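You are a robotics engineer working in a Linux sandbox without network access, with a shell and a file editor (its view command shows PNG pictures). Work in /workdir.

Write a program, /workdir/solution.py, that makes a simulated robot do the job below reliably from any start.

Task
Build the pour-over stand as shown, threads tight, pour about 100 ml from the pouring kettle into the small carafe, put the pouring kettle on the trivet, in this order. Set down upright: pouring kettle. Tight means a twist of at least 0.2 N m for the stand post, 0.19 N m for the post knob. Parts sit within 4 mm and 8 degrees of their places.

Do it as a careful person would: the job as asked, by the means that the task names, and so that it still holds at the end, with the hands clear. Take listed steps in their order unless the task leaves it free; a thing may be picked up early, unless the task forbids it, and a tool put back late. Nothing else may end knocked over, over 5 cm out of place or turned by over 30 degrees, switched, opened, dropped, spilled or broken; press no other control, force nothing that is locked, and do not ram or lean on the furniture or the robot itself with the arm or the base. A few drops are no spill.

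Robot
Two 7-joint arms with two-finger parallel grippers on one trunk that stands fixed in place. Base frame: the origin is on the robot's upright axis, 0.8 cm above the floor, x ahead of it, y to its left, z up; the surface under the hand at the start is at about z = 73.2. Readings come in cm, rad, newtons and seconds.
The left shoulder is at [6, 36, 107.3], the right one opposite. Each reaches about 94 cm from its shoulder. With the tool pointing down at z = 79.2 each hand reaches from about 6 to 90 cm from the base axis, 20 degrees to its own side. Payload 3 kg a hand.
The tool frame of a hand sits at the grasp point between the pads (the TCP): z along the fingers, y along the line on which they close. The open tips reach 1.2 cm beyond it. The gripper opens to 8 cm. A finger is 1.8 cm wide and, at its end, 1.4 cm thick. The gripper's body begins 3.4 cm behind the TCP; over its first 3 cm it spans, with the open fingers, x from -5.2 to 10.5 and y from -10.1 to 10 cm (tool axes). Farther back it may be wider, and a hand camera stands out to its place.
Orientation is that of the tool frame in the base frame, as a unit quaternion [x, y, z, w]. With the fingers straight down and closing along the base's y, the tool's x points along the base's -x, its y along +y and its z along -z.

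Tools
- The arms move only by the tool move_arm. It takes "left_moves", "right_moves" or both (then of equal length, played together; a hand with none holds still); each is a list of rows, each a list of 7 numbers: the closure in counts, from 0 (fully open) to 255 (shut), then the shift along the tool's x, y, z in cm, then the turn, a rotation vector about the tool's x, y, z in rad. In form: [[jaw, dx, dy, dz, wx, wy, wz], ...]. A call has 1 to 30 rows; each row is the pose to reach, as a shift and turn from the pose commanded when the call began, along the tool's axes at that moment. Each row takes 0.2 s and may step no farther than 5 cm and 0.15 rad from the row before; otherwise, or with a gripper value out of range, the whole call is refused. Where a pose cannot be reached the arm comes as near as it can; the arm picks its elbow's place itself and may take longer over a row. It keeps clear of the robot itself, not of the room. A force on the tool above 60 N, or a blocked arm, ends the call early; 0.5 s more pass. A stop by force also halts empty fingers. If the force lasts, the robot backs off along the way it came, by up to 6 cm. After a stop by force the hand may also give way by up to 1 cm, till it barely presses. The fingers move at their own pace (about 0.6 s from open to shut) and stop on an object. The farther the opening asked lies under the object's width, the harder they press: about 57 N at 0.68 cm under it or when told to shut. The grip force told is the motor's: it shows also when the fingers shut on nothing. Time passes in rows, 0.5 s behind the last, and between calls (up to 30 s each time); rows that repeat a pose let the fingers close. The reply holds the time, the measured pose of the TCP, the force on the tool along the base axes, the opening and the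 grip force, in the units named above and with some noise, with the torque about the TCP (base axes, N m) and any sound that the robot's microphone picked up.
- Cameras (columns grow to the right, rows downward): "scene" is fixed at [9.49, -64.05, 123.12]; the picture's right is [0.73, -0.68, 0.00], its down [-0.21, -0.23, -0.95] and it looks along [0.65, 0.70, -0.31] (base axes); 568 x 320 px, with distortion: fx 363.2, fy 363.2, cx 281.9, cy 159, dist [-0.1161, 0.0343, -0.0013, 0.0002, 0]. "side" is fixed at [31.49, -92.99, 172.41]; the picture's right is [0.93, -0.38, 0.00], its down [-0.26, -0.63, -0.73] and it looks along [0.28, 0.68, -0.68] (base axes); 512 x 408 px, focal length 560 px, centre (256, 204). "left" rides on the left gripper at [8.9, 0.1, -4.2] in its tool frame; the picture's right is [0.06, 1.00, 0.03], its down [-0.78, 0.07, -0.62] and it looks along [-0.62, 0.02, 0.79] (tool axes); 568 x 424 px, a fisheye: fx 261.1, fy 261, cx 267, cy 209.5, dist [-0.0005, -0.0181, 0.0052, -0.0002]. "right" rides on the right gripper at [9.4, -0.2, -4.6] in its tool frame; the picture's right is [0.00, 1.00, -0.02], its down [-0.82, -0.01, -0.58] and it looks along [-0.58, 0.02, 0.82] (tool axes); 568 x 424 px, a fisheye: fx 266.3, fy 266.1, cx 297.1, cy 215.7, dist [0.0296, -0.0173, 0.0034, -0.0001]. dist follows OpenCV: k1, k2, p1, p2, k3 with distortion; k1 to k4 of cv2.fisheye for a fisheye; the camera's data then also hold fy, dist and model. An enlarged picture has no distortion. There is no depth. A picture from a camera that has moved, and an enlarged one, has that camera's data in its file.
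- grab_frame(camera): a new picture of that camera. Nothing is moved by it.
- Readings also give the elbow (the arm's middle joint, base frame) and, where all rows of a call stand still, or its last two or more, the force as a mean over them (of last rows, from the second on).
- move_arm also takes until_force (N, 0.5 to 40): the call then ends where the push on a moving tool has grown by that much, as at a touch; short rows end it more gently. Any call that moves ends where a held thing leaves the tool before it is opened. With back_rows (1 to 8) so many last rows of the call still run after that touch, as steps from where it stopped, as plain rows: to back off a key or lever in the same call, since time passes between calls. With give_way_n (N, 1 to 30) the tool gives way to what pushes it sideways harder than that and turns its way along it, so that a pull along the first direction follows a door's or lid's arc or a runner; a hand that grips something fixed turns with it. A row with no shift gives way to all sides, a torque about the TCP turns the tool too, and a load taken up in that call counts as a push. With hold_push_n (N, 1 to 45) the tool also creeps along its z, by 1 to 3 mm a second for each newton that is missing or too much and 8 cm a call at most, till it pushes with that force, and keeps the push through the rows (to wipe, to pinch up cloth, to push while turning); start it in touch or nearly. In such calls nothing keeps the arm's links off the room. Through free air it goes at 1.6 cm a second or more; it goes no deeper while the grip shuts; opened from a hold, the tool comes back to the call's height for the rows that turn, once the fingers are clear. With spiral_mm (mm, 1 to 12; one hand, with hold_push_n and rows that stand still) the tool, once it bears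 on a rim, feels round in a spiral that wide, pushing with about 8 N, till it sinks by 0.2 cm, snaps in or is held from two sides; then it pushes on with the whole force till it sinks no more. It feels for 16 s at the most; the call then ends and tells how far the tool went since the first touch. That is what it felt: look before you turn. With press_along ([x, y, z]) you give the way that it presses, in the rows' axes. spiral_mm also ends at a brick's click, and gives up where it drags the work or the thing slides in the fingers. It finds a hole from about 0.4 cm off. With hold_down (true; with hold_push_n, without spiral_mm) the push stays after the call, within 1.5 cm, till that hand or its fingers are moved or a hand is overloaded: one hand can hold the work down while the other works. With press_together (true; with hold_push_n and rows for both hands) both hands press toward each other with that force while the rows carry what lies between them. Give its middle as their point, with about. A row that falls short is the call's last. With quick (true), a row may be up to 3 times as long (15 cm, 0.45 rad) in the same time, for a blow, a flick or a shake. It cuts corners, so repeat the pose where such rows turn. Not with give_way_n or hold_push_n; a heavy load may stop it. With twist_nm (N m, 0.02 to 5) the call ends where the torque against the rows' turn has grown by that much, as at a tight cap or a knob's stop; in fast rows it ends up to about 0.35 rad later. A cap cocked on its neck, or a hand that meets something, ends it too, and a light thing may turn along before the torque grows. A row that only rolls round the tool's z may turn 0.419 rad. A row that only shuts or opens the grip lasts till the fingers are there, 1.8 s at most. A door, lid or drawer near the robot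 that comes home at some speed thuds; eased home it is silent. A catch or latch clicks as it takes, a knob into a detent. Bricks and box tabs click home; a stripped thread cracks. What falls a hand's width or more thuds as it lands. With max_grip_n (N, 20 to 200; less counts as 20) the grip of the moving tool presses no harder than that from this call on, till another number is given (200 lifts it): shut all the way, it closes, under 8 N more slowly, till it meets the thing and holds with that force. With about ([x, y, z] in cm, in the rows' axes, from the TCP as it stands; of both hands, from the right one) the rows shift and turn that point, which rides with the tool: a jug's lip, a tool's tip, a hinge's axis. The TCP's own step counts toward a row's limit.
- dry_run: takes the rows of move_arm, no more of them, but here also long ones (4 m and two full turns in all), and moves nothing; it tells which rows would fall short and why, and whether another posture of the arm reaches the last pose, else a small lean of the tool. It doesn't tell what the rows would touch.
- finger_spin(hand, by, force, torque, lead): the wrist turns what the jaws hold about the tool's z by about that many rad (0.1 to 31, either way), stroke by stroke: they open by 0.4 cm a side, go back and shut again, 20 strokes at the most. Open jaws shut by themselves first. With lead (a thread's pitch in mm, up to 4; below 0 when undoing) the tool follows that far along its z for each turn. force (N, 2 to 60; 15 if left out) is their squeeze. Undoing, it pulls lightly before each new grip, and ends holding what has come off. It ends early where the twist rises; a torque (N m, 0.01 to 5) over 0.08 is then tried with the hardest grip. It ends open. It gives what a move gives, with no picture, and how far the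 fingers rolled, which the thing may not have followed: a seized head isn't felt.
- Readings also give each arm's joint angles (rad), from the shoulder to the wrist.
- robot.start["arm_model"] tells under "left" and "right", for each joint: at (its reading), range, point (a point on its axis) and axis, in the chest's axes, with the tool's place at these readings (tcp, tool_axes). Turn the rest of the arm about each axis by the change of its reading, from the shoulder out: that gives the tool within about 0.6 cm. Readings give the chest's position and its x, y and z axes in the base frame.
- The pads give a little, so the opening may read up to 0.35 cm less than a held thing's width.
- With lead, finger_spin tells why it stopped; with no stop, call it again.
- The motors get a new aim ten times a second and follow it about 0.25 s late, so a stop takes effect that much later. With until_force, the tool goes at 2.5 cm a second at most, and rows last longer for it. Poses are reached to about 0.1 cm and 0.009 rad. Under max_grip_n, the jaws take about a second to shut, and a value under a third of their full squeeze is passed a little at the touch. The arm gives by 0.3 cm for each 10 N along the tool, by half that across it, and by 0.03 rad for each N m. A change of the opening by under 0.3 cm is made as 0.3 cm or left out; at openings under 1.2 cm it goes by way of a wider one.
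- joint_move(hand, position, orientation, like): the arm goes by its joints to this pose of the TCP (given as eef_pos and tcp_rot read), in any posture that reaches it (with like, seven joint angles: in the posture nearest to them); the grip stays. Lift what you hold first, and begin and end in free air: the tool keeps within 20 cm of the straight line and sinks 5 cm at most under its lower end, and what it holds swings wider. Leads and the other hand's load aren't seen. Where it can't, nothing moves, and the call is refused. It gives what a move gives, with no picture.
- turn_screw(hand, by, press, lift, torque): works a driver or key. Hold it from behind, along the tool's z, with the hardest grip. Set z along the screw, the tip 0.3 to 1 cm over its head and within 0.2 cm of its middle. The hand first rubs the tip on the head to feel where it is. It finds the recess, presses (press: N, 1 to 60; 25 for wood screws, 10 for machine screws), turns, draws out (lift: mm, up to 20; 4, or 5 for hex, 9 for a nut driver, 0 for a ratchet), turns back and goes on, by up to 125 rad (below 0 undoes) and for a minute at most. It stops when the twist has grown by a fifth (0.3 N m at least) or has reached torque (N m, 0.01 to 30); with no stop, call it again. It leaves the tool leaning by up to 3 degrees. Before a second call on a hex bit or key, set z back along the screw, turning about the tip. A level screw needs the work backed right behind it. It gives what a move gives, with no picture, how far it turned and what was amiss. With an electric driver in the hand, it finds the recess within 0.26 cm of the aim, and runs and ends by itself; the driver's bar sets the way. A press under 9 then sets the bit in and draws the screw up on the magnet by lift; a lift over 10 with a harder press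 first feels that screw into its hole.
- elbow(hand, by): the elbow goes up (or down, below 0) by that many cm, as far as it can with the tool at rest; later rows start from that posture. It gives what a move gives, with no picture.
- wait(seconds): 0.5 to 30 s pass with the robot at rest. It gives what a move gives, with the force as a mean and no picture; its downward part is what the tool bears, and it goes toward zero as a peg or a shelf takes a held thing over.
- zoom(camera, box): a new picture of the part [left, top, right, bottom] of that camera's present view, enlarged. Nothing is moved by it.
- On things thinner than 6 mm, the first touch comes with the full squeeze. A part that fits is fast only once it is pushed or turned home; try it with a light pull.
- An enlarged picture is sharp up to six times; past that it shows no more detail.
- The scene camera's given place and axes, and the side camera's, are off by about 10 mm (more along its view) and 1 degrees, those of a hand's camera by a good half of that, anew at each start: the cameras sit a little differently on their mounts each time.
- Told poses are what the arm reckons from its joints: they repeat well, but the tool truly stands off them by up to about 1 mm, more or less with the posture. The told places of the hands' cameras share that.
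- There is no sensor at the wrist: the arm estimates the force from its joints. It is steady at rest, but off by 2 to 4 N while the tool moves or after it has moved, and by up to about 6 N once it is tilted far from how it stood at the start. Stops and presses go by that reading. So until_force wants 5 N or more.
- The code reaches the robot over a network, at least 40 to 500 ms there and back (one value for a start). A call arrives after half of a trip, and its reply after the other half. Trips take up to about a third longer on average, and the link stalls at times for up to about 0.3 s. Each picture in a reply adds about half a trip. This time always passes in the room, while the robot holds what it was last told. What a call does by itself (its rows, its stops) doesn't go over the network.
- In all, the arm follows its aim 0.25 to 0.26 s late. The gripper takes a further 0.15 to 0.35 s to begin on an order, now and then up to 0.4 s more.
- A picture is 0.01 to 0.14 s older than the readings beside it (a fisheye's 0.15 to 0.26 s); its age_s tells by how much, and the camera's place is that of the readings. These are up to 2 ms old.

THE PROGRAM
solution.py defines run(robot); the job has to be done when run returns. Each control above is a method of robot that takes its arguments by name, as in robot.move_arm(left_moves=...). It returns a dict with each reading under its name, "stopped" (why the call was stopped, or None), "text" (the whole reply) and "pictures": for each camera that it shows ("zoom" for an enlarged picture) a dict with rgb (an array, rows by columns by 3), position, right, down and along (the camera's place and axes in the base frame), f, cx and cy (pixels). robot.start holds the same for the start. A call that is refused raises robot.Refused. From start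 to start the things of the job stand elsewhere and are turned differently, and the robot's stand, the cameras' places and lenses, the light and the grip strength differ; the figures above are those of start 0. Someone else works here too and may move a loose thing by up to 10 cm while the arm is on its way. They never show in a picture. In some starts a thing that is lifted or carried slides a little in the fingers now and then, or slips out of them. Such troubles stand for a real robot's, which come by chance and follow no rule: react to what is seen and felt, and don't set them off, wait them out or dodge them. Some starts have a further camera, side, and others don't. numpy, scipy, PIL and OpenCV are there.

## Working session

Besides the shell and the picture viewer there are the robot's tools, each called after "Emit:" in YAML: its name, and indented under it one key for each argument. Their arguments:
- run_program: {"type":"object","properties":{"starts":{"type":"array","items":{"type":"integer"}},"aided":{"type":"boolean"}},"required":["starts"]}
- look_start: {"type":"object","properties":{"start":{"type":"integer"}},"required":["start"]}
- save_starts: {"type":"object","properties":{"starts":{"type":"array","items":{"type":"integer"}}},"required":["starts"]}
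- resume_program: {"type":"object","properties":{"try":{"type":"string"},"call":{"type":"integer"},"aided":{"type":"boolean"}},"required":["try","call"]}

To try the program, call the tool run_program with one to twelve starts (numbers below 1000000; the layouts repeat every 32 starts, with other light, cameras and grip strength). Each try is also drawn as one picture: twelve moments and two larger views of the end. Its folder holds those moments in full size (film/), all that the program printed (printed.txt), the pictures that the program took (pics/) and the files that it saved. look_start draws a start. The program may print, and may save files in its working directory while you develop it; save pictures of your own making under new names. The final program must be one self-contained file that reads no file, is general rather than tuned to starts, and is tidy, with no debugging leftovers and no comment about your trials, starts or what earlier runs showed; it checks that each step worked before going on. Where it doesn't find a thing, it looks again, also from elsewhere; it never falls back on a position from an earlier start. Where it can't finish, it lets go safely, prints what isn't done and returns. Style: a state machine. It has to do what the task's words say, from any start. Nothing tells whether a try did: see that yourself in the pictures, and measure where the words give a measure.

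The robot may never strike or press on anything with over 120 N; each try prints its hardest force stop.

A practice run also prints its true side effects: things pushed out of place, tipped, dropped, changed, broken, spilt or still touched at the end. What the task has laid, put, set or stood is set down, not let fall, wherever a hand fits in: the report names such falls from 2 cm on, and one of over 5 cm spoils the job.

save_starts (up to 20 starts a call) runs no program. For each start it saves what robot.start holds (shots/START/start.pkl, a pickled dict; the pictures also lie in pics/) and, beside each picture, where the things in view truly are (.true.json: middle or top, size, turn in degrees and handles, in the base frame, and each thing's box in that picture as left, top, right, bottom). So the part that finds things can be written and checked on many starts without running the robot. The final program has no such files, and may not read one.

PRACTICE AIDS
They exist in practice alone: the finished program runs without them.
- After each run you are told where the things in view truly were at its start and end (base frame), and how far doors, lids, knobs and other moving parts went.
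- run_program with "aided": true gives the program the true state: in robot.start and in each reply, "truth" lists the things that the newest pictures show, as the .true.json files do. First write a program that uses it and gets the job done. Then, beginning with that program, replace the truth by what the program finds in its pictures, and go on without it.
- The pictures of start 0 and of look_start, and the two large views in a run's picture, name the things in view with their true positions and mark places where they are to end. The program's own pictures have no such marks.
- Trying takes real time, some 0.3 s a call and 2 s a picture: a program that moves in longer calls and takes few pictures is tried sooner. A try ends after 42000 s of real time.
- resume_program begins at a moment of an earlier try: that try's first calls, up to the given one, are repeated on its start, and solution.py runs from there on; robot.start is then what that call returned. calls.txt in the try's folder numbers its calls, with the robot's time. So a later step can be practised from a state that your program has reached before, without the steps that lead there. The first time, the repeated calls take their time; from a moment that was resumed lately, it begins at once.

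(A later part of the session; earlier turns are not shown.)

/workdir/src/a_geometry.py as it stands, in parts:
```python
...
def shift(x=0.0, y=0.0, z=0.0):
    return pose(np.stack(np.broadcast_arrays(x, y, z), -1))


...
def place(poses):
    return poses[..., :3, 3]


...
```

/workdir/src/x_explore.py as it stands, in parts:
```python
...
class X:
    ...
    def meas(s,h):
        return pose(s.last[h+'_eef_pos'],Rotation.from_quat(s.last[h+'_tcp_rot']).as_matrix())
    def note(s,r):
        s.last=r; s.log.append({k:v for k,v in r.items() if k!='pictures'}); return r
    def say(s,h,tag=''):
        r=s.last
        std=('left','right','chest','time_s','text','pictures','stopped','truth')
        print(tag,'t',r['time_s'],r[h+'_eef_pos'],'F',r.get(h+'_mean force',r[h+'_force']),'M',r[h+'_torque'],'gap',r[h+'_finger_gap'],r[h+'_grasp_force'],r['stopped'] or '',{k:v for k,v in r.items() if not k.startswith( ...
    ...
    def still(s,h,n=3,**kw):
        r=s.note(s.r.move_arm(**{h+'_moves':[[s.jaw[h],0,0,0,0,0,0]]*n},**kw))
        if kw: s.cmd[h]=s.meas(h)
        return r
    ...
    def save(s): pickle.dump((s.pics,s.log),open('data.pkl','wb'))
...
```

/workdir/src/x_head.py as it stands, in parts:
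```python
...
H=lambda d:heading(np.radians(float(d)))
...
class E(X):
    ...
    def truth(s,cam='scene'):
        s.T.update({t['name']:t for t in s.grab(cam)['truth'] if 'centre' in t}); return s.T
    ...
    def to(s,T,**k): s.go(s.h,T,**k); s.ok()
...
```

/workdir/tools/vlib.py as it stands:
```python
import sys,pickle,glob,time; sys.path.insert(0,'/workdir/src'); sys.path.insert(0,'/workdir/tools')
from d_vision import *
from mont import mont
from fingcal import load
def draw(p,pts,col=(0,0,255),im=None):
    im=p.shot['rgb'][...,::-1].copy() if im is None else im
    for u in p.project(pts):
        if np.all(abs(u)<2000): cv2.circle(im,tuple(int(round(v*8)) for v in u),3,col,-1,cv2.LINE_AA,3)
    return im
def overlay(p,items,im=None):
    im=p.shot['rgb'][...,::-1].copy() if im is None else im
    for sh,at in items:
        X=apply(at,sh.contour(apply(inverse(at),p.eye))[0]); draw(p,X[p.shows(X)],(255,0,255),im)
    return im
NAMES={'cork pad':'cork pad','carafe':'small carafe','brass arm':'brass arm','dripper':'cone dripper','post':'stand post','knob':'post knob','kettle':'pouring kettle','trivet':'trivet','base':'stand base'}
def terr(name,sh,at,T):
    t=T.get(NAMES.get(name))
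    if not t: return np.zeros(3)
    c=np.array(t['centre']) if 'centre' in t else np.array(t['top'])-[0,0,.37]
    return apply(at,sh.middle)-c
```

View /workdir/tmp/a.png

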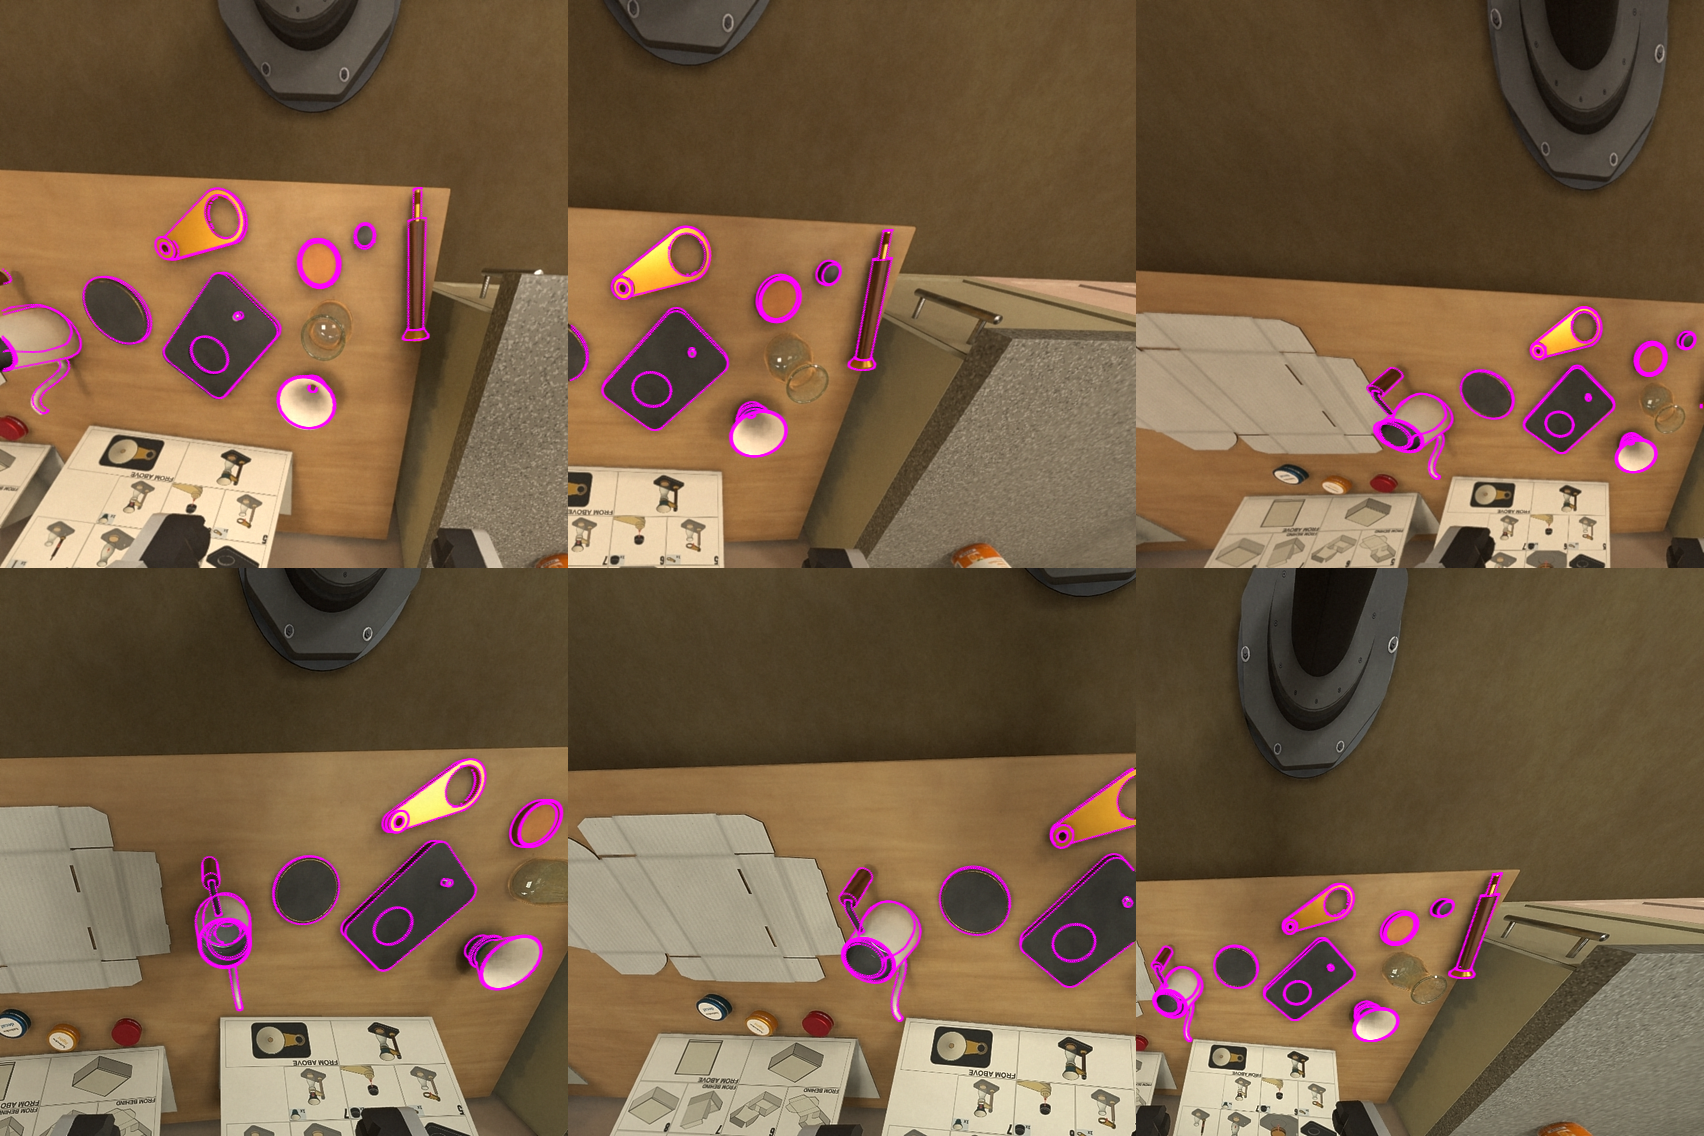

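```bash
cd /workdir
cat runs/009_start10/solution.py; cat runs/010_start10/solution.py; cut -c1-110 runs/010_start10/calls.txt | sed -n 56,125p
```

```text
import sys; sys.path.insert(0,'/workdir/src')
from x_head import *
def run(robot):
    x=E(robot,10); h='left'; z=74.0
    try:
        T=x.truth(); stud=np.array([73.05,17.6,z])-6.25*H(-70)
        t=T['stand post']; print(t); ax=H(131)*np.sin(np.radians(t['tilt']))+UP*np.cos(np.radians(t['tilt']))
        O=frame(np.array(t['centre'])-8.95*ax,ax,x.cmd[h][:3,2])
        rel=inverse(O)@x.cmd[h]; spot=np.array([55,27,z]); S=frame(spot,UP,H(-20))@rel
        x.jm(shift(z=20)@S); x.to(shift(z=1.5)@S,step=1.5); x.obs(spot+UP*8,11,'stand post',cam='scene'); print(x.last['left_joint angles'])
        x.to(shift(z=-1)@S,step=.15,until_force=6); x.say(h,'post down'); x.grip(h,5); x.to(x.cmd[h]@shift(z=-6),step=1); x.obs(spot+UP*8,11,'stand post',cam='scene'); x.to(shift(z=25)@x.cmd[h])
        p=np.r_[x.T['stand post']['centre'][:2],z]; x.jm(down(p+UP*32)); x.pick(down(p+UP*14.9),5,up=2); x.to(down(p+UP*20)); x.to(down(stud+UP*20)); x.obs(stud+UP*3,3,'stand post','stand base',cam='scene'); x.zoom_at(h,stud+UP*4,4)
        x.to(down(stud+UP*18.3),step=1); x.to(down(stud+UP*16.5),step=.1,until_force=6); x.say(h,'on stud'); x.obs(stud+UP*3,3,'stand post','stand base',cam='scene')
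        x.still(h,3,hold_push_n=10,spiral_mm=3); x.say(h,'spiral'); x.obs(stud+UP*3,3,'stand post','stand base',cam='scene')
        for i in range(3):
            x.note(robot.finger_spin(hand=h,by=25,force=30,torque=0.3,lead=1.5)); x.say(h,'spin'); x.obs(stud+UP*3,3,'stand post','stand base',cam='scene')
            if x.last['stopped']: break
    finally: x.save()
import sys; sys.path.insert(0,'/workdir/src')
from x_head import *
def run(robot):
    x=E(robot,10); h='left'; z=74.0
    try:
        T=x.truth(); by=-69; stud=np.array([70.77,24.05,z]); rec=stud+9.3*H(by); P=lambda n,dz=0:np.r_[T[n]['centre'][:2],z+dz]
        x.grip(h,5); x.to(shift(z=10)@x.cmd[h])
        hub=P('brass arm')-5.5*H(-75)
        x.pick(down(hub+UP*2.3,105),4.5,up=15); x.obs(hub+UP*4,9,'brass arm',cam='scene'); x.to(down(hub+UP*24,105),step=2); x.to(down(stud+UP*24,180+by),step=2); x.to(down(stud+UP*22.5,180+by),step=.5)
        x.obs(stud+UP*20,8,'brass arm','stand post','stand base'); x.zoom_at(h,stud+UP*20,4)
        x.to(down(stud+UP*18,180+by),step=.2,until_force=6); x.say(h,'arm on'); x.obs(stud+UP*18,8,'brass arm','stand post','stand base')
        x.grip(h,4.5); x.to(shift(z=8)@x.cmd[h],step=2); x.obs(stud+UP*18,8,'brass arm','stand post','stand base')
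        x.pick(down(P('post knob',1.45),90),4.5,up=20); x.to(down(P('post knob',24),90),step=2); x.to(down(stud+UP*24,150),step=2); x.to(down(stud+UP*21.6,150),step=.5); x.zoom_at(h,stud+UP*20,4)
        x.to(down(stud+UP*19.5,150),step=.1,until_force=6); x.say(h,'knob on'); x.obs(stud+UP*18,8,'post knob','brass arm','stand post','stand base')
        for i in range(3):
            x.note(robot.finger_spin(hand=h,by=25,force=30,torque=0.28,lead=1.5)); x.say(h,'spin'); x.obs(stud+UP*18,8,'post knob','brass arm','stand post','stand base')
            if x.last['stopped']: break
        x.cmd[h]=x.meas(h); x.grip(h,4.5); x.to(shift(z=10)@x.cmd[h],step=2)
        # dripper
        a=np.radians(28); D=pose(P('cone dripper'))@turn(z=np.radians(190))
        rel=frame([3.95,0,5.85],[-np.sin(a),0,-np.cos(a)],[0,1,0]); G=D@rel; S=pose(rec+UP*15.6)@turn(z=np.radians(190))@rel
        x.to(shift(z=28)@G); x.pick(G,2.5,back=4,up=18); x.obs(P('cone dripper',6),8,'cone dripper',cam='scene'); x.to(shift(z=24)@G,step=1.5); x.to(shift(z=8.4)@S,step=2); x.to(shift(z=3)@S,step=1)
        x.obs(rec+UP*20,8,'cone dripper','brass arm'); x.zoom_at(h,rec+UP*21,6)
        x.to(shift(z=-1)@S,step=.2,until_force=6); x.say(h,'dripper on'); x.obs(rec+UP*18,8,'cone dripper','brass arm','stand base')
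        x.grip(h,2.5); x.to(x.cmd[h]@shift(z=-6),step=1); x.to(shift(z=8)@x.cmd[h]); x.obs(rec+UP*14,12,'cone dripper','brass arm','stand base','small carafe')
    finally: x.save()
56 92.3 s joint_move
57 93.2 s move_arm
58 94.6 s move_arm
59 95.7 s move_arm
60 97.7 s move_arm
61 99.0 s move_arm
62 100.8 s move_arm
63 102.2 s move_arm
64 103.6 s move_arm
65 104.5 s move_arm
66 106.3 s move_arm
67 106.5 s zoom
68 106.8 s zoom
69 108.1 s move_arm
70 111.1 s move_arm
71 111.4 s zoom
72 128.9 s move_arm
73 129.2 s zoom
74 193.4 s finger_spin
75 193.7 s zoom
76 238.9 s finger_spin
77 239.2 s grab_frame
78 240.5 s move_arm
79 241.8 s move_arm
80 243.1 s move_arm
81 244.7 s move_arm
82 247.4 s move_arm
83 249.4 s move_arm
84 250.7 s move_arm
85 252.8 s move_arm
86 254.2 s move_arm
87 255.5 s move_arm
88 255.8 s zoom
89 258.7 s move_arm
90 261.1 s move_arm
91 262.4 s move_arm
92 262.7 s zoom
93 263.1 s zoom
94 267.9 s move_arm
95 269.3 s move_arm
96 269.6 s zoom
97 271.1 s move_arm
98 272.7 s move_arm
99 272.9 s zoom
100 274.0 s move_arm
101 275.3 s move_arm
102 278.9 s move_arm
103 280.9 s move_arm
104 282.2 s move_arm
105 283.5 s move_arm
106 284.9 s move_arm
107 286.2 s move_arm
108 289.0 s move_arm
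109 291.3 s move_arm
110 293.1 s move_arm
111 293.4 s zoom
112 296.1 s move_arm
113 296.3 s zoom
114 362.7 s finger_spin
115 363.0 s zoom
116 427.2 s finger_spin
117 427.4 s zoom
118 473.5 s finger_spin
119 473.7 s zoom
120 475.2 s move_arm
121 476.9 s move_arm
122 481.6 s move_arm
123 482.8 s move_arm
124 484.2 s move_arm
125 485.3 s move_arm
```

```bash
cd /workdir && cut -c1-230 runs/009_start10/printed.txt; cut -c1-230 runs/010_start10/printed.txt; cat runs/006_start10/solution.py
```

```text
{'name': 'stand post', 'centre': [51.9, 42.7, 100.3], 'size': [3.8, 3.8, 17.9], 'yaw': 68.0, 'tilt': 93, 'foot_top_z': [97.7, 102.9]}
jm [-0.04 -0.25 -0.04  2.63 -0.52  0.44 -0.49] [ 1.43 -0.71 -1.51  2.76  2.74  0.9  -0.49] [1.419, -0.651, -1.487, 2.763, 2.74, 0.922, -0.438] 7.799999999999997 [0.044 0.004]
    [('stand post', [55.2, 27.3, 84.6], -170.0, 0, [75.7, 93.6])]
[2.054, -0.969, -2.342, 2.581, 2.405, 1.251, -0.597]
post down t 81.6 [54.27, 27.3, 79.83] F [-3.6, 6.2, -0.7] M [-0.04, -0.22, -0.32] gap 2.07 50.1 stopped in row 14 (left hand): the force on the tool changed by as much as was asked; the commanded pose now lies on the row's line, a
    [('stand post', [55.2, 27.2, 83.0], -170.0, 0, [74.0, 91.9])]
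jm [ 0.95 -0.8  -1.08  2.92  2.77  0.73 -0.42] [ 0.64 -0.14 -0.45  2.25 -0.07  1.02  0.23] [0.6, -0.14, -0.412, 2.246, -0.066, 1.026, 0.225] 4.799999999999997 [0.028 0.003]
at t 99.0 [55.22, 27.22, 88.91] F [0.19, 0.62, 1.52] M [-0.12, -0.2, 0.05] gap 4.98 0.1  
grip t 100.8 [55.22, 27.22, 88.9] F [0.22, 0.67, 1.54] M [-0.08, -0.21, 0.05] gap 2.09 50.1  
lifted t 103.6 [55.22, 27.22, 91.86] F [0.82, -0.8, 0.34] M [-0.03, -0.02, -0.03] gap 2.09 50.1  
    [('stand post', [70.9, 23.4, 88.1], -170.0, 0, [79.1, 97.0]), ('stand base', [73.1, 17.6, 75.5], -70.0, 0, [74.0, 77.0])]
on stud t 111.1 [70.96, 23.38, 91.33] F [1.4, -0.3, 0.8] M [-0.12, 0.0, 0.03] gap 2.09 50.0 stopped in row 11 (left hand): the force on the tool changed by as much as was asked; the commanded pose now lies on the row's line, as fa
    [('stand post', [71.0, 23.4, 85.4], -170.0, 0, [76.4, 94.3]), ('stand base', [73.0, 17.7, 75.5], -70.0, 0, [74.0, 77.0])]
spiral t 128.9 [70.82, 23.92, 91.33] F [1.56, 0.32, 6.3] M [-0.03, 0.03, -0.15] gap 2.09 49.7  {'the left tool went since the first touch': [-0.14, 0.55, -0.01]}
    [('stand post', [70.8, 24.0, 85.4], -167.0, 0, [76.4, 94.3]), ('stand base', [73.0, 18.3, 75.5], -69.0, 0, [74.0, 77.0])]
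spin t 193.4 [70.75, 23.86, 90.85] F [1.08, 0.03, 0.24] M [-0.07, 0.13, -0.05] gap 3.31 0.1  {'fingers rolled': 19.722, 'strokes': 7}
    [('stand post', [70.8, 23.9, 84.9], 143.0, 0, [76.0, 93.9]), ('stand base', [73.0, 18.3, 75.5], -69.0, 0, [74.0, 77.0])]
spin t 238.9 [70.72, 23.86, 90.66] F [0.87, 0.56, 0.29] M [-0.16, 0.05, 0.1] gap 3.38 0.1 the twist at the wrist rose to the torque asked for {'fingers rolled': 5.445, 'strokes': 5}
    [('stand post', [70.8, 24.0, 84.8], -165.0, 0, [75.8, 93.7]), ('stand base', [73.0, 18.3, 75.5], -69.0, 0, [74.0, 77.0])]
at t 250.7 [56.87, 20.0, 76.31] F [1.47, 0.56, 2.06] M [-0.24, 0.18, 0.18] gap 4.48 0.1  
grip t 252.8 [56.86, 20.0, 76.3] F [1.49, 0.53, 1.91] M [-0.33, 0.27, 0.2] gap 2.56 49.8  
lifted t 255.5 [56.89, 19.99, 79.26] F [0.23, -1.37, -3.02] M [0.2, 0.02, -0.09] gap 2.56 49.6  
    [('brass arm', [58.3, 14.7, 78.0], -76.0, 0, [77.0, 79.0])]
    [('brass arm', [72.8, 19.0, 95.2], -70.0, 0, [94.2, 96.2]), ('stand post', [70.8, 24.0, 84.8], -165.0, 0, [75.8, 93.7]), ('stand base', [73.0, 18.3, 75.5], -69.0, 0, [74.0, 77.0])]
arm on t 269.3 [70.73, 24.03, 92.82] F [0.6, 0.3, 1.1] M [0.03, -0.04, 0.09] gap 2.56 50.1 stopped in row 3 (left hand): the force on the tool changed by as much as was asked; the commanded pose now lies on the row's line, as far 
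    [('brass arm', [72.7, 18.9, 91.5], -70.0, 0, [90.5, 92.5]), ('stand post', [70.8, 24.0, 84.8], -165.0, 0, [75.8, 93.7]), ('stand base', [73.0, 18.3, 75.5], -69.0, 0, [74.0, 77.0])]
    [('brass arm', [72.7, 18.9, 91.3], -69.0, 3, [89.9, 92.7]), ('stand post', [70.8, 23.9, 84.8], -165.0, 0, [75.8, 93.7]), ('stand base', [73.0, 18.3, 75.5], -69.0, 0, [74.0, 77.0])]
at t 282.2 [69.65, 35.95, 75.44] F [1.01, 1.29, 1.61] M [-0.11, 0.03, 0.3] gap 4.46 0.0  
grip t 283.5 [69.65, 35.94, 75.44] F [1.01, 1.29, 1.61] M [-0.1, 0.03, 0.31] gap 2.66 49.6  
lifted t 286.2 [69.67, 35.92, 78.41] F [1.05, 0.37, 0.82] M [-0.15, 0.14, 0.09] gap 2.66 50.1  
knob on t 296.1 [70.8, 24.02, 95.05] F [1.2, -0.9, 1.1] M [-0.06, 0.07, 0.07] gap 2.66 49.8 stopped in row 9 (left hand): the force on the tool changed by as much as was asked; the commanded pose now lies on the row's line, as far
    [('post knob', [71.0, 24.0, 94.6], -85.0, 0, [93.6, 95.6]), ('brass arm', [72.7, 18.9, 91.3], -69.0, 3, [89.9, 92.7]), ('stand post', [70.8, 23.9, 84.8], -165.0, 0, [75.8, 93.7]), ('stand base', [73.0, 18.3, 75.5], -69.0, 0, [
spin t 362.7 [70.66, 23.97, 94.48] F [0.28, -0.09, -0.06] M [0.05, 0.04, 0.17] gap 4.14 0.0  {'fingers rolled': 19.199, 'strokes': 7}
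    [('post knob', [70.8, 24.0, 94.0], -118.0, 0, [93.1, 95.0]), ('brass arm', [72.8, 19.0, 91.3], -68.0, 3, [89.9, 92.7]), ('stand post', [70.7, 24.0, 84.8], -164.0, 0, [75.8, 93.7]), ('stand base', [73.0, 18.4, 75.5], -68.0, 0, 
spin t 427.2 [70.65, 23.99, 93.87] F [-0.31, -1.48, 0.78] M [0.08, -0.09, 0.22] gap 3.95 0.1  {'fingers rolled': 15.708, 'strokes': 6}
    [('post knob', [70.7, 24.0, 93.6], 61.0, 0, [92.7, 94.6]), ('brass arm', [72.8, 19.0, 91.3], -68.0, 3, [89.9, 92.7]), ('stand post', [70.7, 24.0, 84.8], -164.0, 0, [75.8, 93.7]), ('stand base', [73.0, 18.4, 75.5], -68.0, 0, [7
spin t 473.5 [70.68, 24.01, 93.63] F [2.08, -0.54, 1.24] M [-0.19, 0.2, -0.11] gap 4.01 0.0 the twist at the wrist rose to the torque asked for {'fingers rolled': 6.475, 'strokes': 5}
    [('post knob', [70.7, 24.0, 93.5], 59.0, 0, [92.5, 94.4]), ('brass arm', [70.6, 29.5, 91.5], 91.0, 0, [90.5, 92.5]), ('stand post', [70.7, 24.0, 84.8], -168.0, 0, [75.8, 93.7]), ('stand base', [73.0, 18.4, 75.5], -68.0, 0, [74
at t 491.3 [67.09, 47.08, 79.8] F [-0.68, -0.15, -0.76] M [0.1, -0.24, 0.11] gap 2.51 0.0  
grip t 492.7 [67.11, 47.12, 79.84] F [-0.92, 0.56, 0.13] M [-0.09, -0.17, -0.05] gap 0.4 49.9  
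lifted t 495.4 [67.12, 47.1, 82.84] F [-0.63, 0.17, -0.22] M [-0.22, -0.03, 0.1] gap 0.4 49.9  
    [('cone dripper', [70.9, 47.8, 80.6], -47.0, 1, [76.9, 84.2])]
    [('cone dripper', [74.0, 15.3, 96.2], -47.0, 1, [92.6, 99.8]), ('brass arm', [70.6, 29.5, 91.5], 91.0, 0, [90.5, 92.5])]
dripper on t 510.9 [70.27, 14.65, 94.64] F [-0.9, 0.4, 2.9] M [-0.02, -0.3, 0.03] gap 0.4 50.3  
    [('cone dripper', [74.0, 15.3, 92.4], -47.0, 0, [88.7, 96.0]), ('brass arm', [70.6, 29.5, 91.5], 91.0, 0, [90.5, 92.5]), ('stand base', [73.0, 18.4, 75.5], -68.0, 0, [74.0, 77.0])]
    [('cone dripper', [74.3, 16.2, 91.6], -38.0, 11, [86.9, 96.3]), ('brass arm', [70.6, 29.5, 91.5], 91.0, 0, [90.5, 92.5]), ('stand base', [73.0, 18.4, 75.5], -68.0, 0, [74.0, 77.0]), ('small carafe', [74.2, 15.7, 82.7], -36.0, 
import sys; sys.path.insert(0,'/workdir/src')
from x_explore import *
H=lambda d:heading(np.radians(float(d)))
def down(p,cam=180): return frame(p,-UP,H(cam))
def run(robot):
    x=X(robot); x.setup(robot.start); h='left'
    try:
        x.go('right',x.view('right',[71,22,85],45,80,25))
        x.go(h,down([62,25,100])); T={t['name']:t for t in x.grab(h)['truth'] if 'centre' in t}
        z=T['cork pad']['foot_top_z'][0]; P=lambda n,dz=0:np.r_[T[n]['centre'][:2],z+dz]
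        by=T['stand base']['yaw']; stud=P('stand base')-6.25*H(by); rec=P('stand base')+3.05*H(by); print(T['stand base'],z)
        def obs(p,r=5): x.zoom_at('right',p,r)
        def tr(n): print([ (t['centre'],t['yaw'],t['tilt'],t['foot_top_z']) for t in x.pics[-1]['truth'] if t['name'] in (n,'stand base')])
        def pick(G,gap=8,back=8):
            x.grip(h,gap); x.go(h,shift(z=10)@G@shift(z=-back)); x.go(h,G@shift(z=-back)); x.go(h,G,step=2); x.still(h); x.say(h,'at'); x.grip(h,0); x.say(h,'grip'); x.go(h,shift(z=3)@G,step=1); x.still(h); x.say(h,'lifted')
        # cork
        G=down(P('cork pad',1.85)); pick(G); x.go(h,down(rec+UP*6)); x.go(h,down(rec+UP*4)); obs(rec+UP*2)
        x.go(h,down(rec+UP*2.5),step=.15,until_force=6); x.say(h,'cork down'); obs(rec+UP*2); x.grip(h,7.5); x.go(h,shift(z=20)@x.cmd[h]); obs(rec+UP*2); tr('cork pad')
        # carafe
        G=down(P('small carafe',9.7)); pick(G); x.go(h,shift(z=6)@G); x.go(h,down(rec+UP*15.7)); x.go(h,down(rec+UP*13)); x.zoom_at(h,rec+UP*6,8)
        x.go(h,down(rec+UP*11),step=.15,until_force=6); x.say(h,'carafe down'); obs(rec+UP*8,9); x.grip(h,8); x.go(h,shift(z=12)@x.cmd[h]); obs(rec+UP*8,9); tr('small carafe')
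        # post
        t=T['stand post']; ax=H(t['yaw'])*np.sin(np.radians(t['tilt']))+UP*np.cos(np.radians(t['tilt']))
        O=frame(np.array(t['centre'])-8.95*ax,ax,-UP)   # x down
        a=np.radians(40); rel=frame([-0.3,0,9],[np.cos(a),0,-np.sin(a)],[0,0,-1])
        G=O@rel; S=frame(stud,UP,H(-20))@rel
        print(robot.dry_run(left_moves=[[0]+list(np.r_[place(inverse(x.cmd[h])@q),rotvec(inverse(x.cmd[h])@q)]) for q in (shift(z=18)@G,G,shift(z=18)@G,shift(z=12)@S,shift(z=2)@S)])['text'])
        pick(G,5); x.go(h,shift(z=18)@G); x.go(h,shift(x=-14,z=15)@S); x.go(h,shift(z=12)@S); x.go(h,shift(z=3.4)@S); x.still(h); x.say(h,'over stud'); obs(stud+UP*3,3); x.zoom_at(h,stud+UP*4,5); tr('stand post')
        x.go(h,shift(z=1.5)@S,step=.15,until_force=6); x.say(h,'post down'); obs(stud+UP*3,3); tr('stand post')
        x.still(h,3,hold_push_n=10,spiral_mm=4,press_along=list(-S[2,:3])); x.say(h,'spiral'); print(x.last['text'].split('\n')[-1]); obs(stud+UP*3,3); tr('stand post')
    finally: x.save()
```

```bash
cd /workdir && sed -n 1,20p runs/010_start10/calls.txt | tr '\n' ';' && cat > solution.py <<'EOF'
import sys; sys.path.insert(0,'/workdir/src')
from x_head import *
def run(robot):
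    x=E(robot,10); h='left'; z=74.0; t=robot.start['time_s']
    try:
        p=place(x.meas(h)).copy(); R=x.meas(h).copy()
        def at(dx,dy,zz): T=R.copy(); T[:3,3]=[p[0]+dx,p[1]+dy,z+zz]; return T
        name,hi,lo=('cork pad',4.2,2.8) if t<50 else ('stand post',18.4,16.9) if t<150 else ('brass arm',22.3,20.8) if t<280 else ('post knob',21.7,20.6)
        for dx,dy in [(0,0),(.1,0),(-.1,0),(.2,0),(-.2,0),(.3,0),(-.3,0),(0,.2),(0,-.2),(0,.35),(0,-.35),(.45,0)]:
            x.to(at(dx,dy,hi),step=.7); x.to(at(dx,dy,lo),step=.1,until_force=6); x.still(h,2)
            m=place(x.meas(h)); T=x.truth(); print(dx,dy,np.round(m-[p[0],p[1],z],2),x.last['left_mean force'],T[name]['centre'],T[name]['tilt'],T['stand base']['centre'][:2])
            x.to(at(dx,dy,hi),step=.7)
        if name=='post knob':
            x.to(at(0,.35,hi)); x.to(at(0,.35,lo),step=.1,until_force=6)
            x.note(robot.finger_spin(hand=h,by=9,force=30,torque=0.45,lead=1.5)); x.say(h,'spin'); print(x.truth()[name])
    finally: x.save()
EOF
```

```text
1 3.0 s move_arm;2 5.2 s move_arm;3 5.4 s grab_frame;4 6.5 s move_arm;5 7.8 s move_arm;6 9.1 s move_arm;7 10.7 s move_arm;8 12.0 s move_arm;9 13.9 s move_arm;10 15.2 s move_arm;11 16.6 s move_arm;12 18.5 s move_arm;13 19.4 s move_arm;14 19.7 s zoom;15 21.8 s move_arm;16 22.0 s zoom;17 23.5 s move_arm;18 25.2 s move_arm;19 25.5 s zoom;20 27.0 s move_arm;
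```

Emit:
resume_program:
  try: "010_start10"
  call: 69
  aided: true

```text
start 10: the program ran to its end; ended at 186 s after 60 calls; force stops 0; side effects: po post is still touched; picture: runs/019_start10/film.png
truly, at the start (base frame, cm): cork pad middle [54.7, 26.9, 74.7], turned -76.0 degrees; small carafe middle [76.6, 37.3, 80.2], turned -38.0 degrees; brass arm middle [58.3, 14.7, 75.0], turned -75.0 degrees; cone dripper middle [71.3, 48.0, 77.6], turned -47.0 degrees; stand post middle [51.6, 42.5, 75.4], turned 131.0 degrees; post knob middle [69.7, 35.9, 75.0], turned -145.0 degrees; pouring kettle middle [72.8, -8.3, 79.1], turned -158.0 degrees; trivet top [64.6, 0.1, 74.8], turned -168.0 degrees; trivet middle [64.6, 0.1, 74.4], turned -78.0 degrees
truly, at the end (base frame, cm): cork pad middle [73.9, 15.0, 76.1], turned -76.0 degrees; small carafe middle [73.9, 15.2, 82.7], turned -36.0 degrees; brass arm middle [58.3, 14.7, 75.0], turned -75.0 degrees; cone dripper middle [71.3, 48.0, 77.6], turned -47.0 degrees; stand post middle [71.3, 23.5, 86.4], turned -169.0 degrees; post knob middle [69.7, 35.9, 75.0], turned -145.0 degrees; pouring kettle middle [72.8, -8.3, 79.1], turned -158.0 degrees; trivet top [64.6, 0.1, 74.8], turned -168.0 degrees; stand base middle [72.7, 17.9, 75.5], turned -69.0 degrees; trivet middle [64.6, 0.1, 74.4], turned -78.0 degrees; pour-over stand leaflet middle [103.6, 17.5, 87.3], turned -71.0 degrees; sample box inner wall middle [80.6, -21.6, 74.2], turned to -0.0 degrees (shut 90.0, open 0.0); sample box wall top middle [81.3, -24.4, 74.2], turned to -0.0 degrees (shut 90.0, open 0.0); sample box right front ear middle [71.5, -30.0, 74.2], turned to -0.0 degrees (shut 90.0, open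 0.0); sample box front wall middle [82.0, -27.3, 74.2], turned to -0.0 degrees (shut 90.0, open 0.0); sample box left front ear middle [92.5, -24.9, 74.2], turned to -0.0 degrees (shut 90.0, open 0.0)
truly, parts that move: sample box inner wall turns from 90 (shut) to 0 (open) degrees: -0 at the start, -0 to -0 on the way, -0 at the end; sample box wall top turns from 90 (shut) to 0 (open) degrees: -0 at the start, -0 to -0 on the way, -0 at the end; sample box right front ear turns from 90 (shut) to 0 (open) degrees: -0 at the start, -0 to -0 on the way, -0 at the end; sample box front wall turns from 90 (shut) to 0 (open) degrees: -0 at the start, -0 to -0 on the way, -0 at the end; sample box left front ear turns from 90 (shut) to 0 (open) degrees: -0 at the start, -0 to -0 on the way, -0 at the end; sample box right side turns from 90 (shut) to 0 (open) degrees: -0 at the start, -0 to -0 on the way, -0 at the end
0 0 [ 0.07 -0.13 17.33] [2.09, -1.12, 0.74] [71.0, 23.4, 85.4] 0 [73.0, 17.7]
0.1 0 [-4.000e-02  1.000e-02  1.733e+01] [-0.44, -3.05, 0.39] [70.8, 23.5, 85.4] 0 [72.9, 17.8]
-0.1 0 [-1.000e-02  1.000e-01  1.736e+01] [-0.85, -1.26, 1.22] [70.9, 23.6, 85.4] 0 [72.9, 17.9]
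0.2 0 [ 0.23  0.03 17.95] [1.32, -1.19, 0.99] [71.1, 23.5, 86.0] 0 [72.9, 17.9]
-0.2 0 [-0.2   0.06 17.35] [0.88, 2.1, 0.54] [70.7, 23.6, 85.4] 0 [72.8, 17.9]
0.3 0 [ 0.32 -0.09 17.93] [0.13, 0.49, -0.47] [71.2, 23.4, 86.0] 0 [72.7, 17.9]
-0.3 0 [-0.35  0.06 17.36] [0.29, 1.05, 0.59] [70.5, 23.6, 85.4] 0 [72.7, 17.9]
0 0.2 [ 0.    0.15 17.93] [0.48, -0.07, 0.71] [70.9, 23.7, 86.0] 0 [72.7, 17.9]
0 -0.2 [ 1.000e-02 -2.300e-01  1.793e+01] [2.19, -0.31, 1.21] [70.9, 23.3, 86.0] 0 [72.7, 17.9]
0 0.35 [ 0.    0.37 17.94] [0.85, 0.28, 0.83] [70.9, 23.9, 86.0] 0 [72.7, 17.9]
0 -0.35 [ 0.06 -0.35 17.94] [1.81, 0.31, 0.37] [70.9, 23.2, 86.0] 1 [72.7, 17.9]
0.45 0 [ 4.500e-01 -1.000e-02  1.793e+01] [1.53, 0.81, 0.81] [71.3, 23.5, 86.0] 1 [72.7, 17.9]
```

Emit:
resume_program:
  try: "010_start10"
  call: 91
  aided: true

```text
start 10: the program ran to its end; ended at 337 s after 60 calls; force stops 0; side effects: po arm is still touched; picture: runs/020_start10/film.png
truly, at the start (base frame, cm): cork pad middle [54.7, 26.9, 74.7], turned -76.0 degrees; small carafe middle [76.6, 37.3, 80.2], turned -38.0 degrees; brass arm middle [58.3, 14.7, 75.0], turned -75.0 degrees; cone dripper middle [71.3, 48.0, 77.6], turned -47.0 degrees; stand post middle [51.6, 42.5, 75.4], turned 131.0 degrees; post knob middle [69.7, 35.9, 75.0], turned -145.0 degrees; pouring kettle middle [72.8, -8.3, 79.1], turned -158.0 degrees; trivet top [64.6, 0.1, 74.8], turned -168.0 degrees; trivet middle [64.6, 0.1, 74.4], turned -78.0 degrees
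truly, at the end (base frame, cm): cork pad middle [74.2, 15.4, 76.1], turned -76.0 degrees; small carafe middle [74.2, 15.6, 82.7], turned -36.0 degrees; brass arm middle [73.3, 18.9, 94.8], turned -70.0 degrees; cone dripper middle [71.3, 48.0, 77.6], turned -47.0 degrees; stand post middle [70.8, 24.0, 84.8], turned -165.0 degrees; post knob middle [69.7, 35.9, 75.0], turned -145.0 degrees; pouring kettle middle [72.8, -8.3, 79.1], turned -158.0 degrees; trivet top [64.6, 0.1, 74.8], turned -168.0 degrees; stand base middle [73.0, 18.3, 75.5], turned -69.0 degrees; trivet middle [64.6, 0.1, 74.4], turned -78.0 degrees; pour-over stand leaflet middle [103.6, 17.5, 87.3], turned -71.0 degrees; sample box inner wall middle [80.6, -21.6, 74.2], turned to -0.0 degrees (shut 90.0, open 0.0); sample box wall top middle [81.3, -24.4, 74.2], turned to -0.0 degrees (shut 90.0, open 0.0); sample box right front ear middle [71.5, -30.0, 74.2], turned to -0.0 degrees (shut 90.0, open 0.0); sample box front wall middle [82.0, -27.3, 74.2], turned to -0.0 degrees (shut 90.0, open 0.0); sample box left front ear middle [92.5, -24.9, 74.2], turned to -0.0 degrees (shut 90.0, open 0.0)
truly, parts that move: sample box inner wall turns from 90 (shut) to 0 (open) degrees: -0 at the start, -0 to -0 on the way, -0 at the end; sample box wall top turns from 90 (shut) to 0 (open) degrees: -0 at the start, -0 to -0 on the way, -0 at the end; sample box right front ear turns from 90 (shut) to 0 (open) degrees: -0 at the start, -0 to -0 on the way, -0 at the end; sample box front wall turns from 90 (shut) to 0 (open) degrees: -0 at the start, -0 to -0 on the way, -0 at the end; sample box left front ear turns from 90 (shut) to 0 (open) degrees: -0 at the start, -0 to -0 on the way, -0 at the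 end; sample box right side turns from 90 (shut) to 0 (open) degrees: -0 at the start, -0 to -0 on the way, -0 at the end
0 0 [-0.07 -0.05 20.81] [0.74, -1.51, -1.59] [72.7, 18.9, 93.5] 0 [73.0, 18.3]
0.1 0 [ 0.04 -0.06 21.87] [-0.1, -0.23, 0.52] [72.8, 18.9, 94.5] 0 [73.0, 18.3]
-0.1 0 [-6.000e-02 -2.000e-02  2.073e+01] [0.66, -3.94, -0.53] [72.7, 18.9, 93.4] 0 [73.0, 18.3]
0.2 0 [ 0.26  0.06 22.02] [1.0, -0.95, -1.17] [73.1, 19.0, 94.7] 1 [73.0, 18.3]
-0.2 0 [-0.13 -0.06 20.82] [1.18, -0.5, -3.17] [72.6, 18.9, 93.4] 1 [73.0, 18.3]
0.3 0 [ 3.200e-01 -1.000e-02  2.203e+01] [1.89, -0.55, -2.11] [73.1, 19.0, 94.6] 1 [73.0, 18.3]
-0.3 0 [-2.300e-01 -2.000e-02  2.195e+01] [1.67, -0.37, -0.2] [72.5, 18.9, 94.6] 1 [73.0, 18.3]
0 0.2 [-0.09  0.28 22.03] [-0.19, -0.48, -1.91] [72.7, 19.2, 94.6] 1 [73.0, 18.3]
0 -0.2 [ 0.   -0.26 21.89] [0.33, -0.11, -1.86] [72.8, 18.7, 94.4] 2 [73.0, 18.3]
0 0.35 [ 0.06  0.3  22.05] [-0.12, 0.18, -1.36] [72.8, 19.3, 94.6] 2 [73.0, 18.3]
0 -0.35 [ 0.04 -0.41 22.02] [-0.13, -0.15, -1.36] [72.8, 18.6, 94.6] 2 [73.0, 18.3]
0.45 0 [ 0.44  0.08 22.04] [0.22, -0.67, -1.42] [73.2, 19.0, 94.6] 2 [73.0, 18.3]
```

Emit:
resume_program:
  try: "010_start10"
  call: 110
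  aided: true

```text
start 10: the program ran to its end; ended at 397 s after 64 calls; force stops 0; side effects: the hand isn't clear of po arm; picture: runs/021_start10/film.png
truly, at the start (base frame, cm): cork pad middle [54.7, 26.9, 74.7], turned -76.0 degrees; small carafe middle [76.6, 37.3, 80.2], turned -38.0 degrees; brass arm middle [58.3, 14.7, 75.0], turned -75.0 degrees; cone dripper middle [71.3, 48.0, 77.6], turned -47.0 degrees; stand post middle [51.6, 42.5, 75.4], turned 131.0 degrees; post knob middle [69.7, 35.9, 75.0], turned -145.0 degrees; pouring kettle middle [72.8, -8.3, 79.1], turned -158.0 degrees; trivet top [64.6, 0.1, 74.8], turned -168.0 degrees; trivet middle [64.6, 0.1, 74.4], turned -78.0 degrees
truly, at the end (base frame, cm): cork pad middle [73.9, 16.6, 76.1], turned -79.0 degrees; small carafe middle [73.9, 16.9, 82.7], turned -39.0 degrees; brass arm middle [72.8, 20.3, 91.3], turned -70.0 degrees; cone dripper middle [71.1, 47.8, 77.6], turned -47.0 degrees; stand post middle [70.9, 25.4, 84.8], turned -169.0 degrees; post knob middle [71.8, 23.0, 92.9], turned 46.0 degrees; pouring kettle middle [72.8, -8.3, 79.1], turned -158.0 degrees; trivet top [64.6, 0.1, 74.8], turned -168.0 degrees; stand base middle [72.8, 19.6, 75.5], turned -72.0 degrees; trivet middle [64.6, 0.1, 74.4], turned -78.0 degrees; pour-over stand leaflet middle [103.6, 17.5, 87.3], turned -71.0 degrees; sample box inner wall middle [80.6, -21.6, 74.2], turned to -0.0 degrees (shut 90.0, open 0.0); sample box wall top middle [81.3, -24.4, 74.2], turned to -0.0 degrees (shut 90.0, open 0.0); sample box right front ear middle [71.5, -30.0, 74.2], turned to -0.0 degrees (shut 90.0, open 0.0); sample box front wall middle [82.0, -27.3, 74.2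], turned to -0.0 degrees (shut 90.0, open 0.0); sample box left front ear middle [92.5, -24.9, 74.2], turned to -0.0 degrees (shut 90.0, open 0.0)
truly, parts that move: sample box inner wall turns from 90 (shut) to 0 (open) degrees: -0 at the start, -0 to -0 on the way, -0 at the end; sample box wall top turns from 90 (shut) to 0 (open) degrees: -0 at the start, -0 to -0 on the way, -0 at the end; sample box right front ear turns from 90 (shut) to 0 (open) degrees: -0 at the start, -0 to -0 on the way, -0 at the end; sample box front wall turns from 90 (shut) to 0 (open) degrees: -0 at the start, -0 to -0 on the way, -0 at the end; sample box left front ear turns from 90 (shut) to 0 (open) degrees: -0 at the start, -0 to -0 on the way, -0 at the end
0 0 [-0.11 -0.16 20.83] [-2.08, -1.72, 2.11] [70.8, 24.0, 94.4] 0 [73.0, 18.3]
0.1 0 [ 0.25  0.11 21.15] [0.33, -0.54, 1.12] [71.2, 24.2, 94.7] 0 [73.0, 18.3]
-0.1 0 [-0.15 -0.05 20.87] [-0.83, -0.08, 0.75] [70.9, 24.0, 94.4] 0 [73.0, 18.4]
0.2 0 [ 0.25  0.03 21.18] [1.0, -0.75, 0.66] [71.3, 24.1, 94.7] 1 [73.0, 18.4]
-0.2 0 [-1.900e-01 -1.000e-02  2.088e+01] [1.13, -1.86, -1.06] [70.9, 24.0, 94.4] 0 [73.0, 18.4]
0.3 0 [ 2.700e-01 -2.000e-02  2.122e+01] [0.7, 0.47, 2.49] [71.3, 24.0, 94.7] 1 [73.0, 18.4]
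-0.3 0 [-2.700e-01  2.000e-02  2.089e+01] [2.08, -1.66, 0.62] [70.8, 24.0, 94.4] 0 [73.0, 18.4]
off left (np.float64(0.7818567643756771), np.float64(0.003998423598599574)) chest axes: [[1.0, 0.0, -0.0005], [0.0, 1.0, -0.0001], [0.0005, 0.0001, 1.0]]
0 0.2 [ 0.07  0.22 21.72] [0.2, 0.24, 0.55] [71.2, 24.2, 95.2] 3 [72.8, 19.6]
0 -0.2 [-0.06 -0.25 21.17] [0.77, 0.56, 1.36] [71.1, 23.8, 94.6] 3 [72.8, 19.6]
0 0.35 [ 0.    0.37 21.18] [-0.44, 0.44, 0.68] [71.1, 24.4, 94.7] 3 [72.8, 19.6]
0 -0.35 [ 2.000e-02 -4.100e-01  2.101e+01] [1.23, -2.75, 0.33] [71.1, 23.6, 94.5] 3 [72.8, 19.6]
0.45 0 [ 0.41  0.14 21.18] [-0.5, -0.44, 1.03] [71.5, 24.1, 94.6] 3 [72.8, 19.6]
spin t 396.2 [70.7, 24.21, 95.27] F [0.41, 0.06, 0.5] M [-0.02, 0.01, 0.05] gap 0.0 28.5 the grip shut on nothing {'fingers rolled': 3.491, 'strokes': 2}
{'name': 'post knob', 'centre': [71.8, 23.0, 92.9], 'size': [2.8, 2.8, 1.9], 'yaw': 46.0, 'tilt': 31, 'foot_top_z': [91.1, 94.6]}
```

```bash
cd /workdir
cat > solution.py <<'EOF'
import sys; sys.path.insert(0,'/workdir/src')
from x_head import *
np.set_printoptions(suppress=True)
def run(robot):
    x=E(robot,10); h='left'; z=74.0; t=robot.start['time_s']
    try:
        R=x.meas(h).copy()
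        name,hi,lo,off,own=('cork pad',4.2,2.8,3.05,0) if t<50 else ('stand post',18.4,16.9,-6.25,0) if t<150 else ('brass arm',22.3,20.8,-6.25,-5.5) if t<280 else ('post knob',21.7,20.6,-6.25,0)
        for dx,dy in [(.2,0),(0,.3),(-.3,0),(.2,-.3),(0,0)]:
            T=x.truth(); b=T['stand base']; o=T[name]
            p=place(x.meas(h))+np.array(b['centre'])+off*H(b['yaw'])-np.array(o['centre'])-own*H(o['yaw'])
            def at(zz): T=R.copy(); T[:3,3]=[p[0]+dx,p[1]+dy,z+zz]; return T
            x.to(at(hi),step=.7); x.to(at(lo),step=.1,until_force=6); m=place(x.meas(h)); t0=x.last['time_s']
            r=x.still(h,3,hold_push_n=8,spiral_mm=4); m2=place(x.meas(h)); T=x.truth()
            print(dx,dy,np.round(m-[p[0],p[1],z],2),np.round(m2-[p[0],p[1],z],2),'%.1fs'%(r['time_s']-t0),r['stopped'],[(k,v) for k,v in r.items() if k.startswith('the ')],r['left_force'],T[name]['centre'],T[name]['tilt'],T['stand base']['centre'][:2])
            x.to(shift(z=z+hi-m2[2])@x.cmd[h],step=.4); x.still(h,2); print('   cmd err',np.round(place(x.meas(h))-place(x.cmd[h]),2)); x.cmd[h]=x.meas(h)
        print(r['text'][-400:])
    finally: x.save()
EOF
```

```text
(no output)
```

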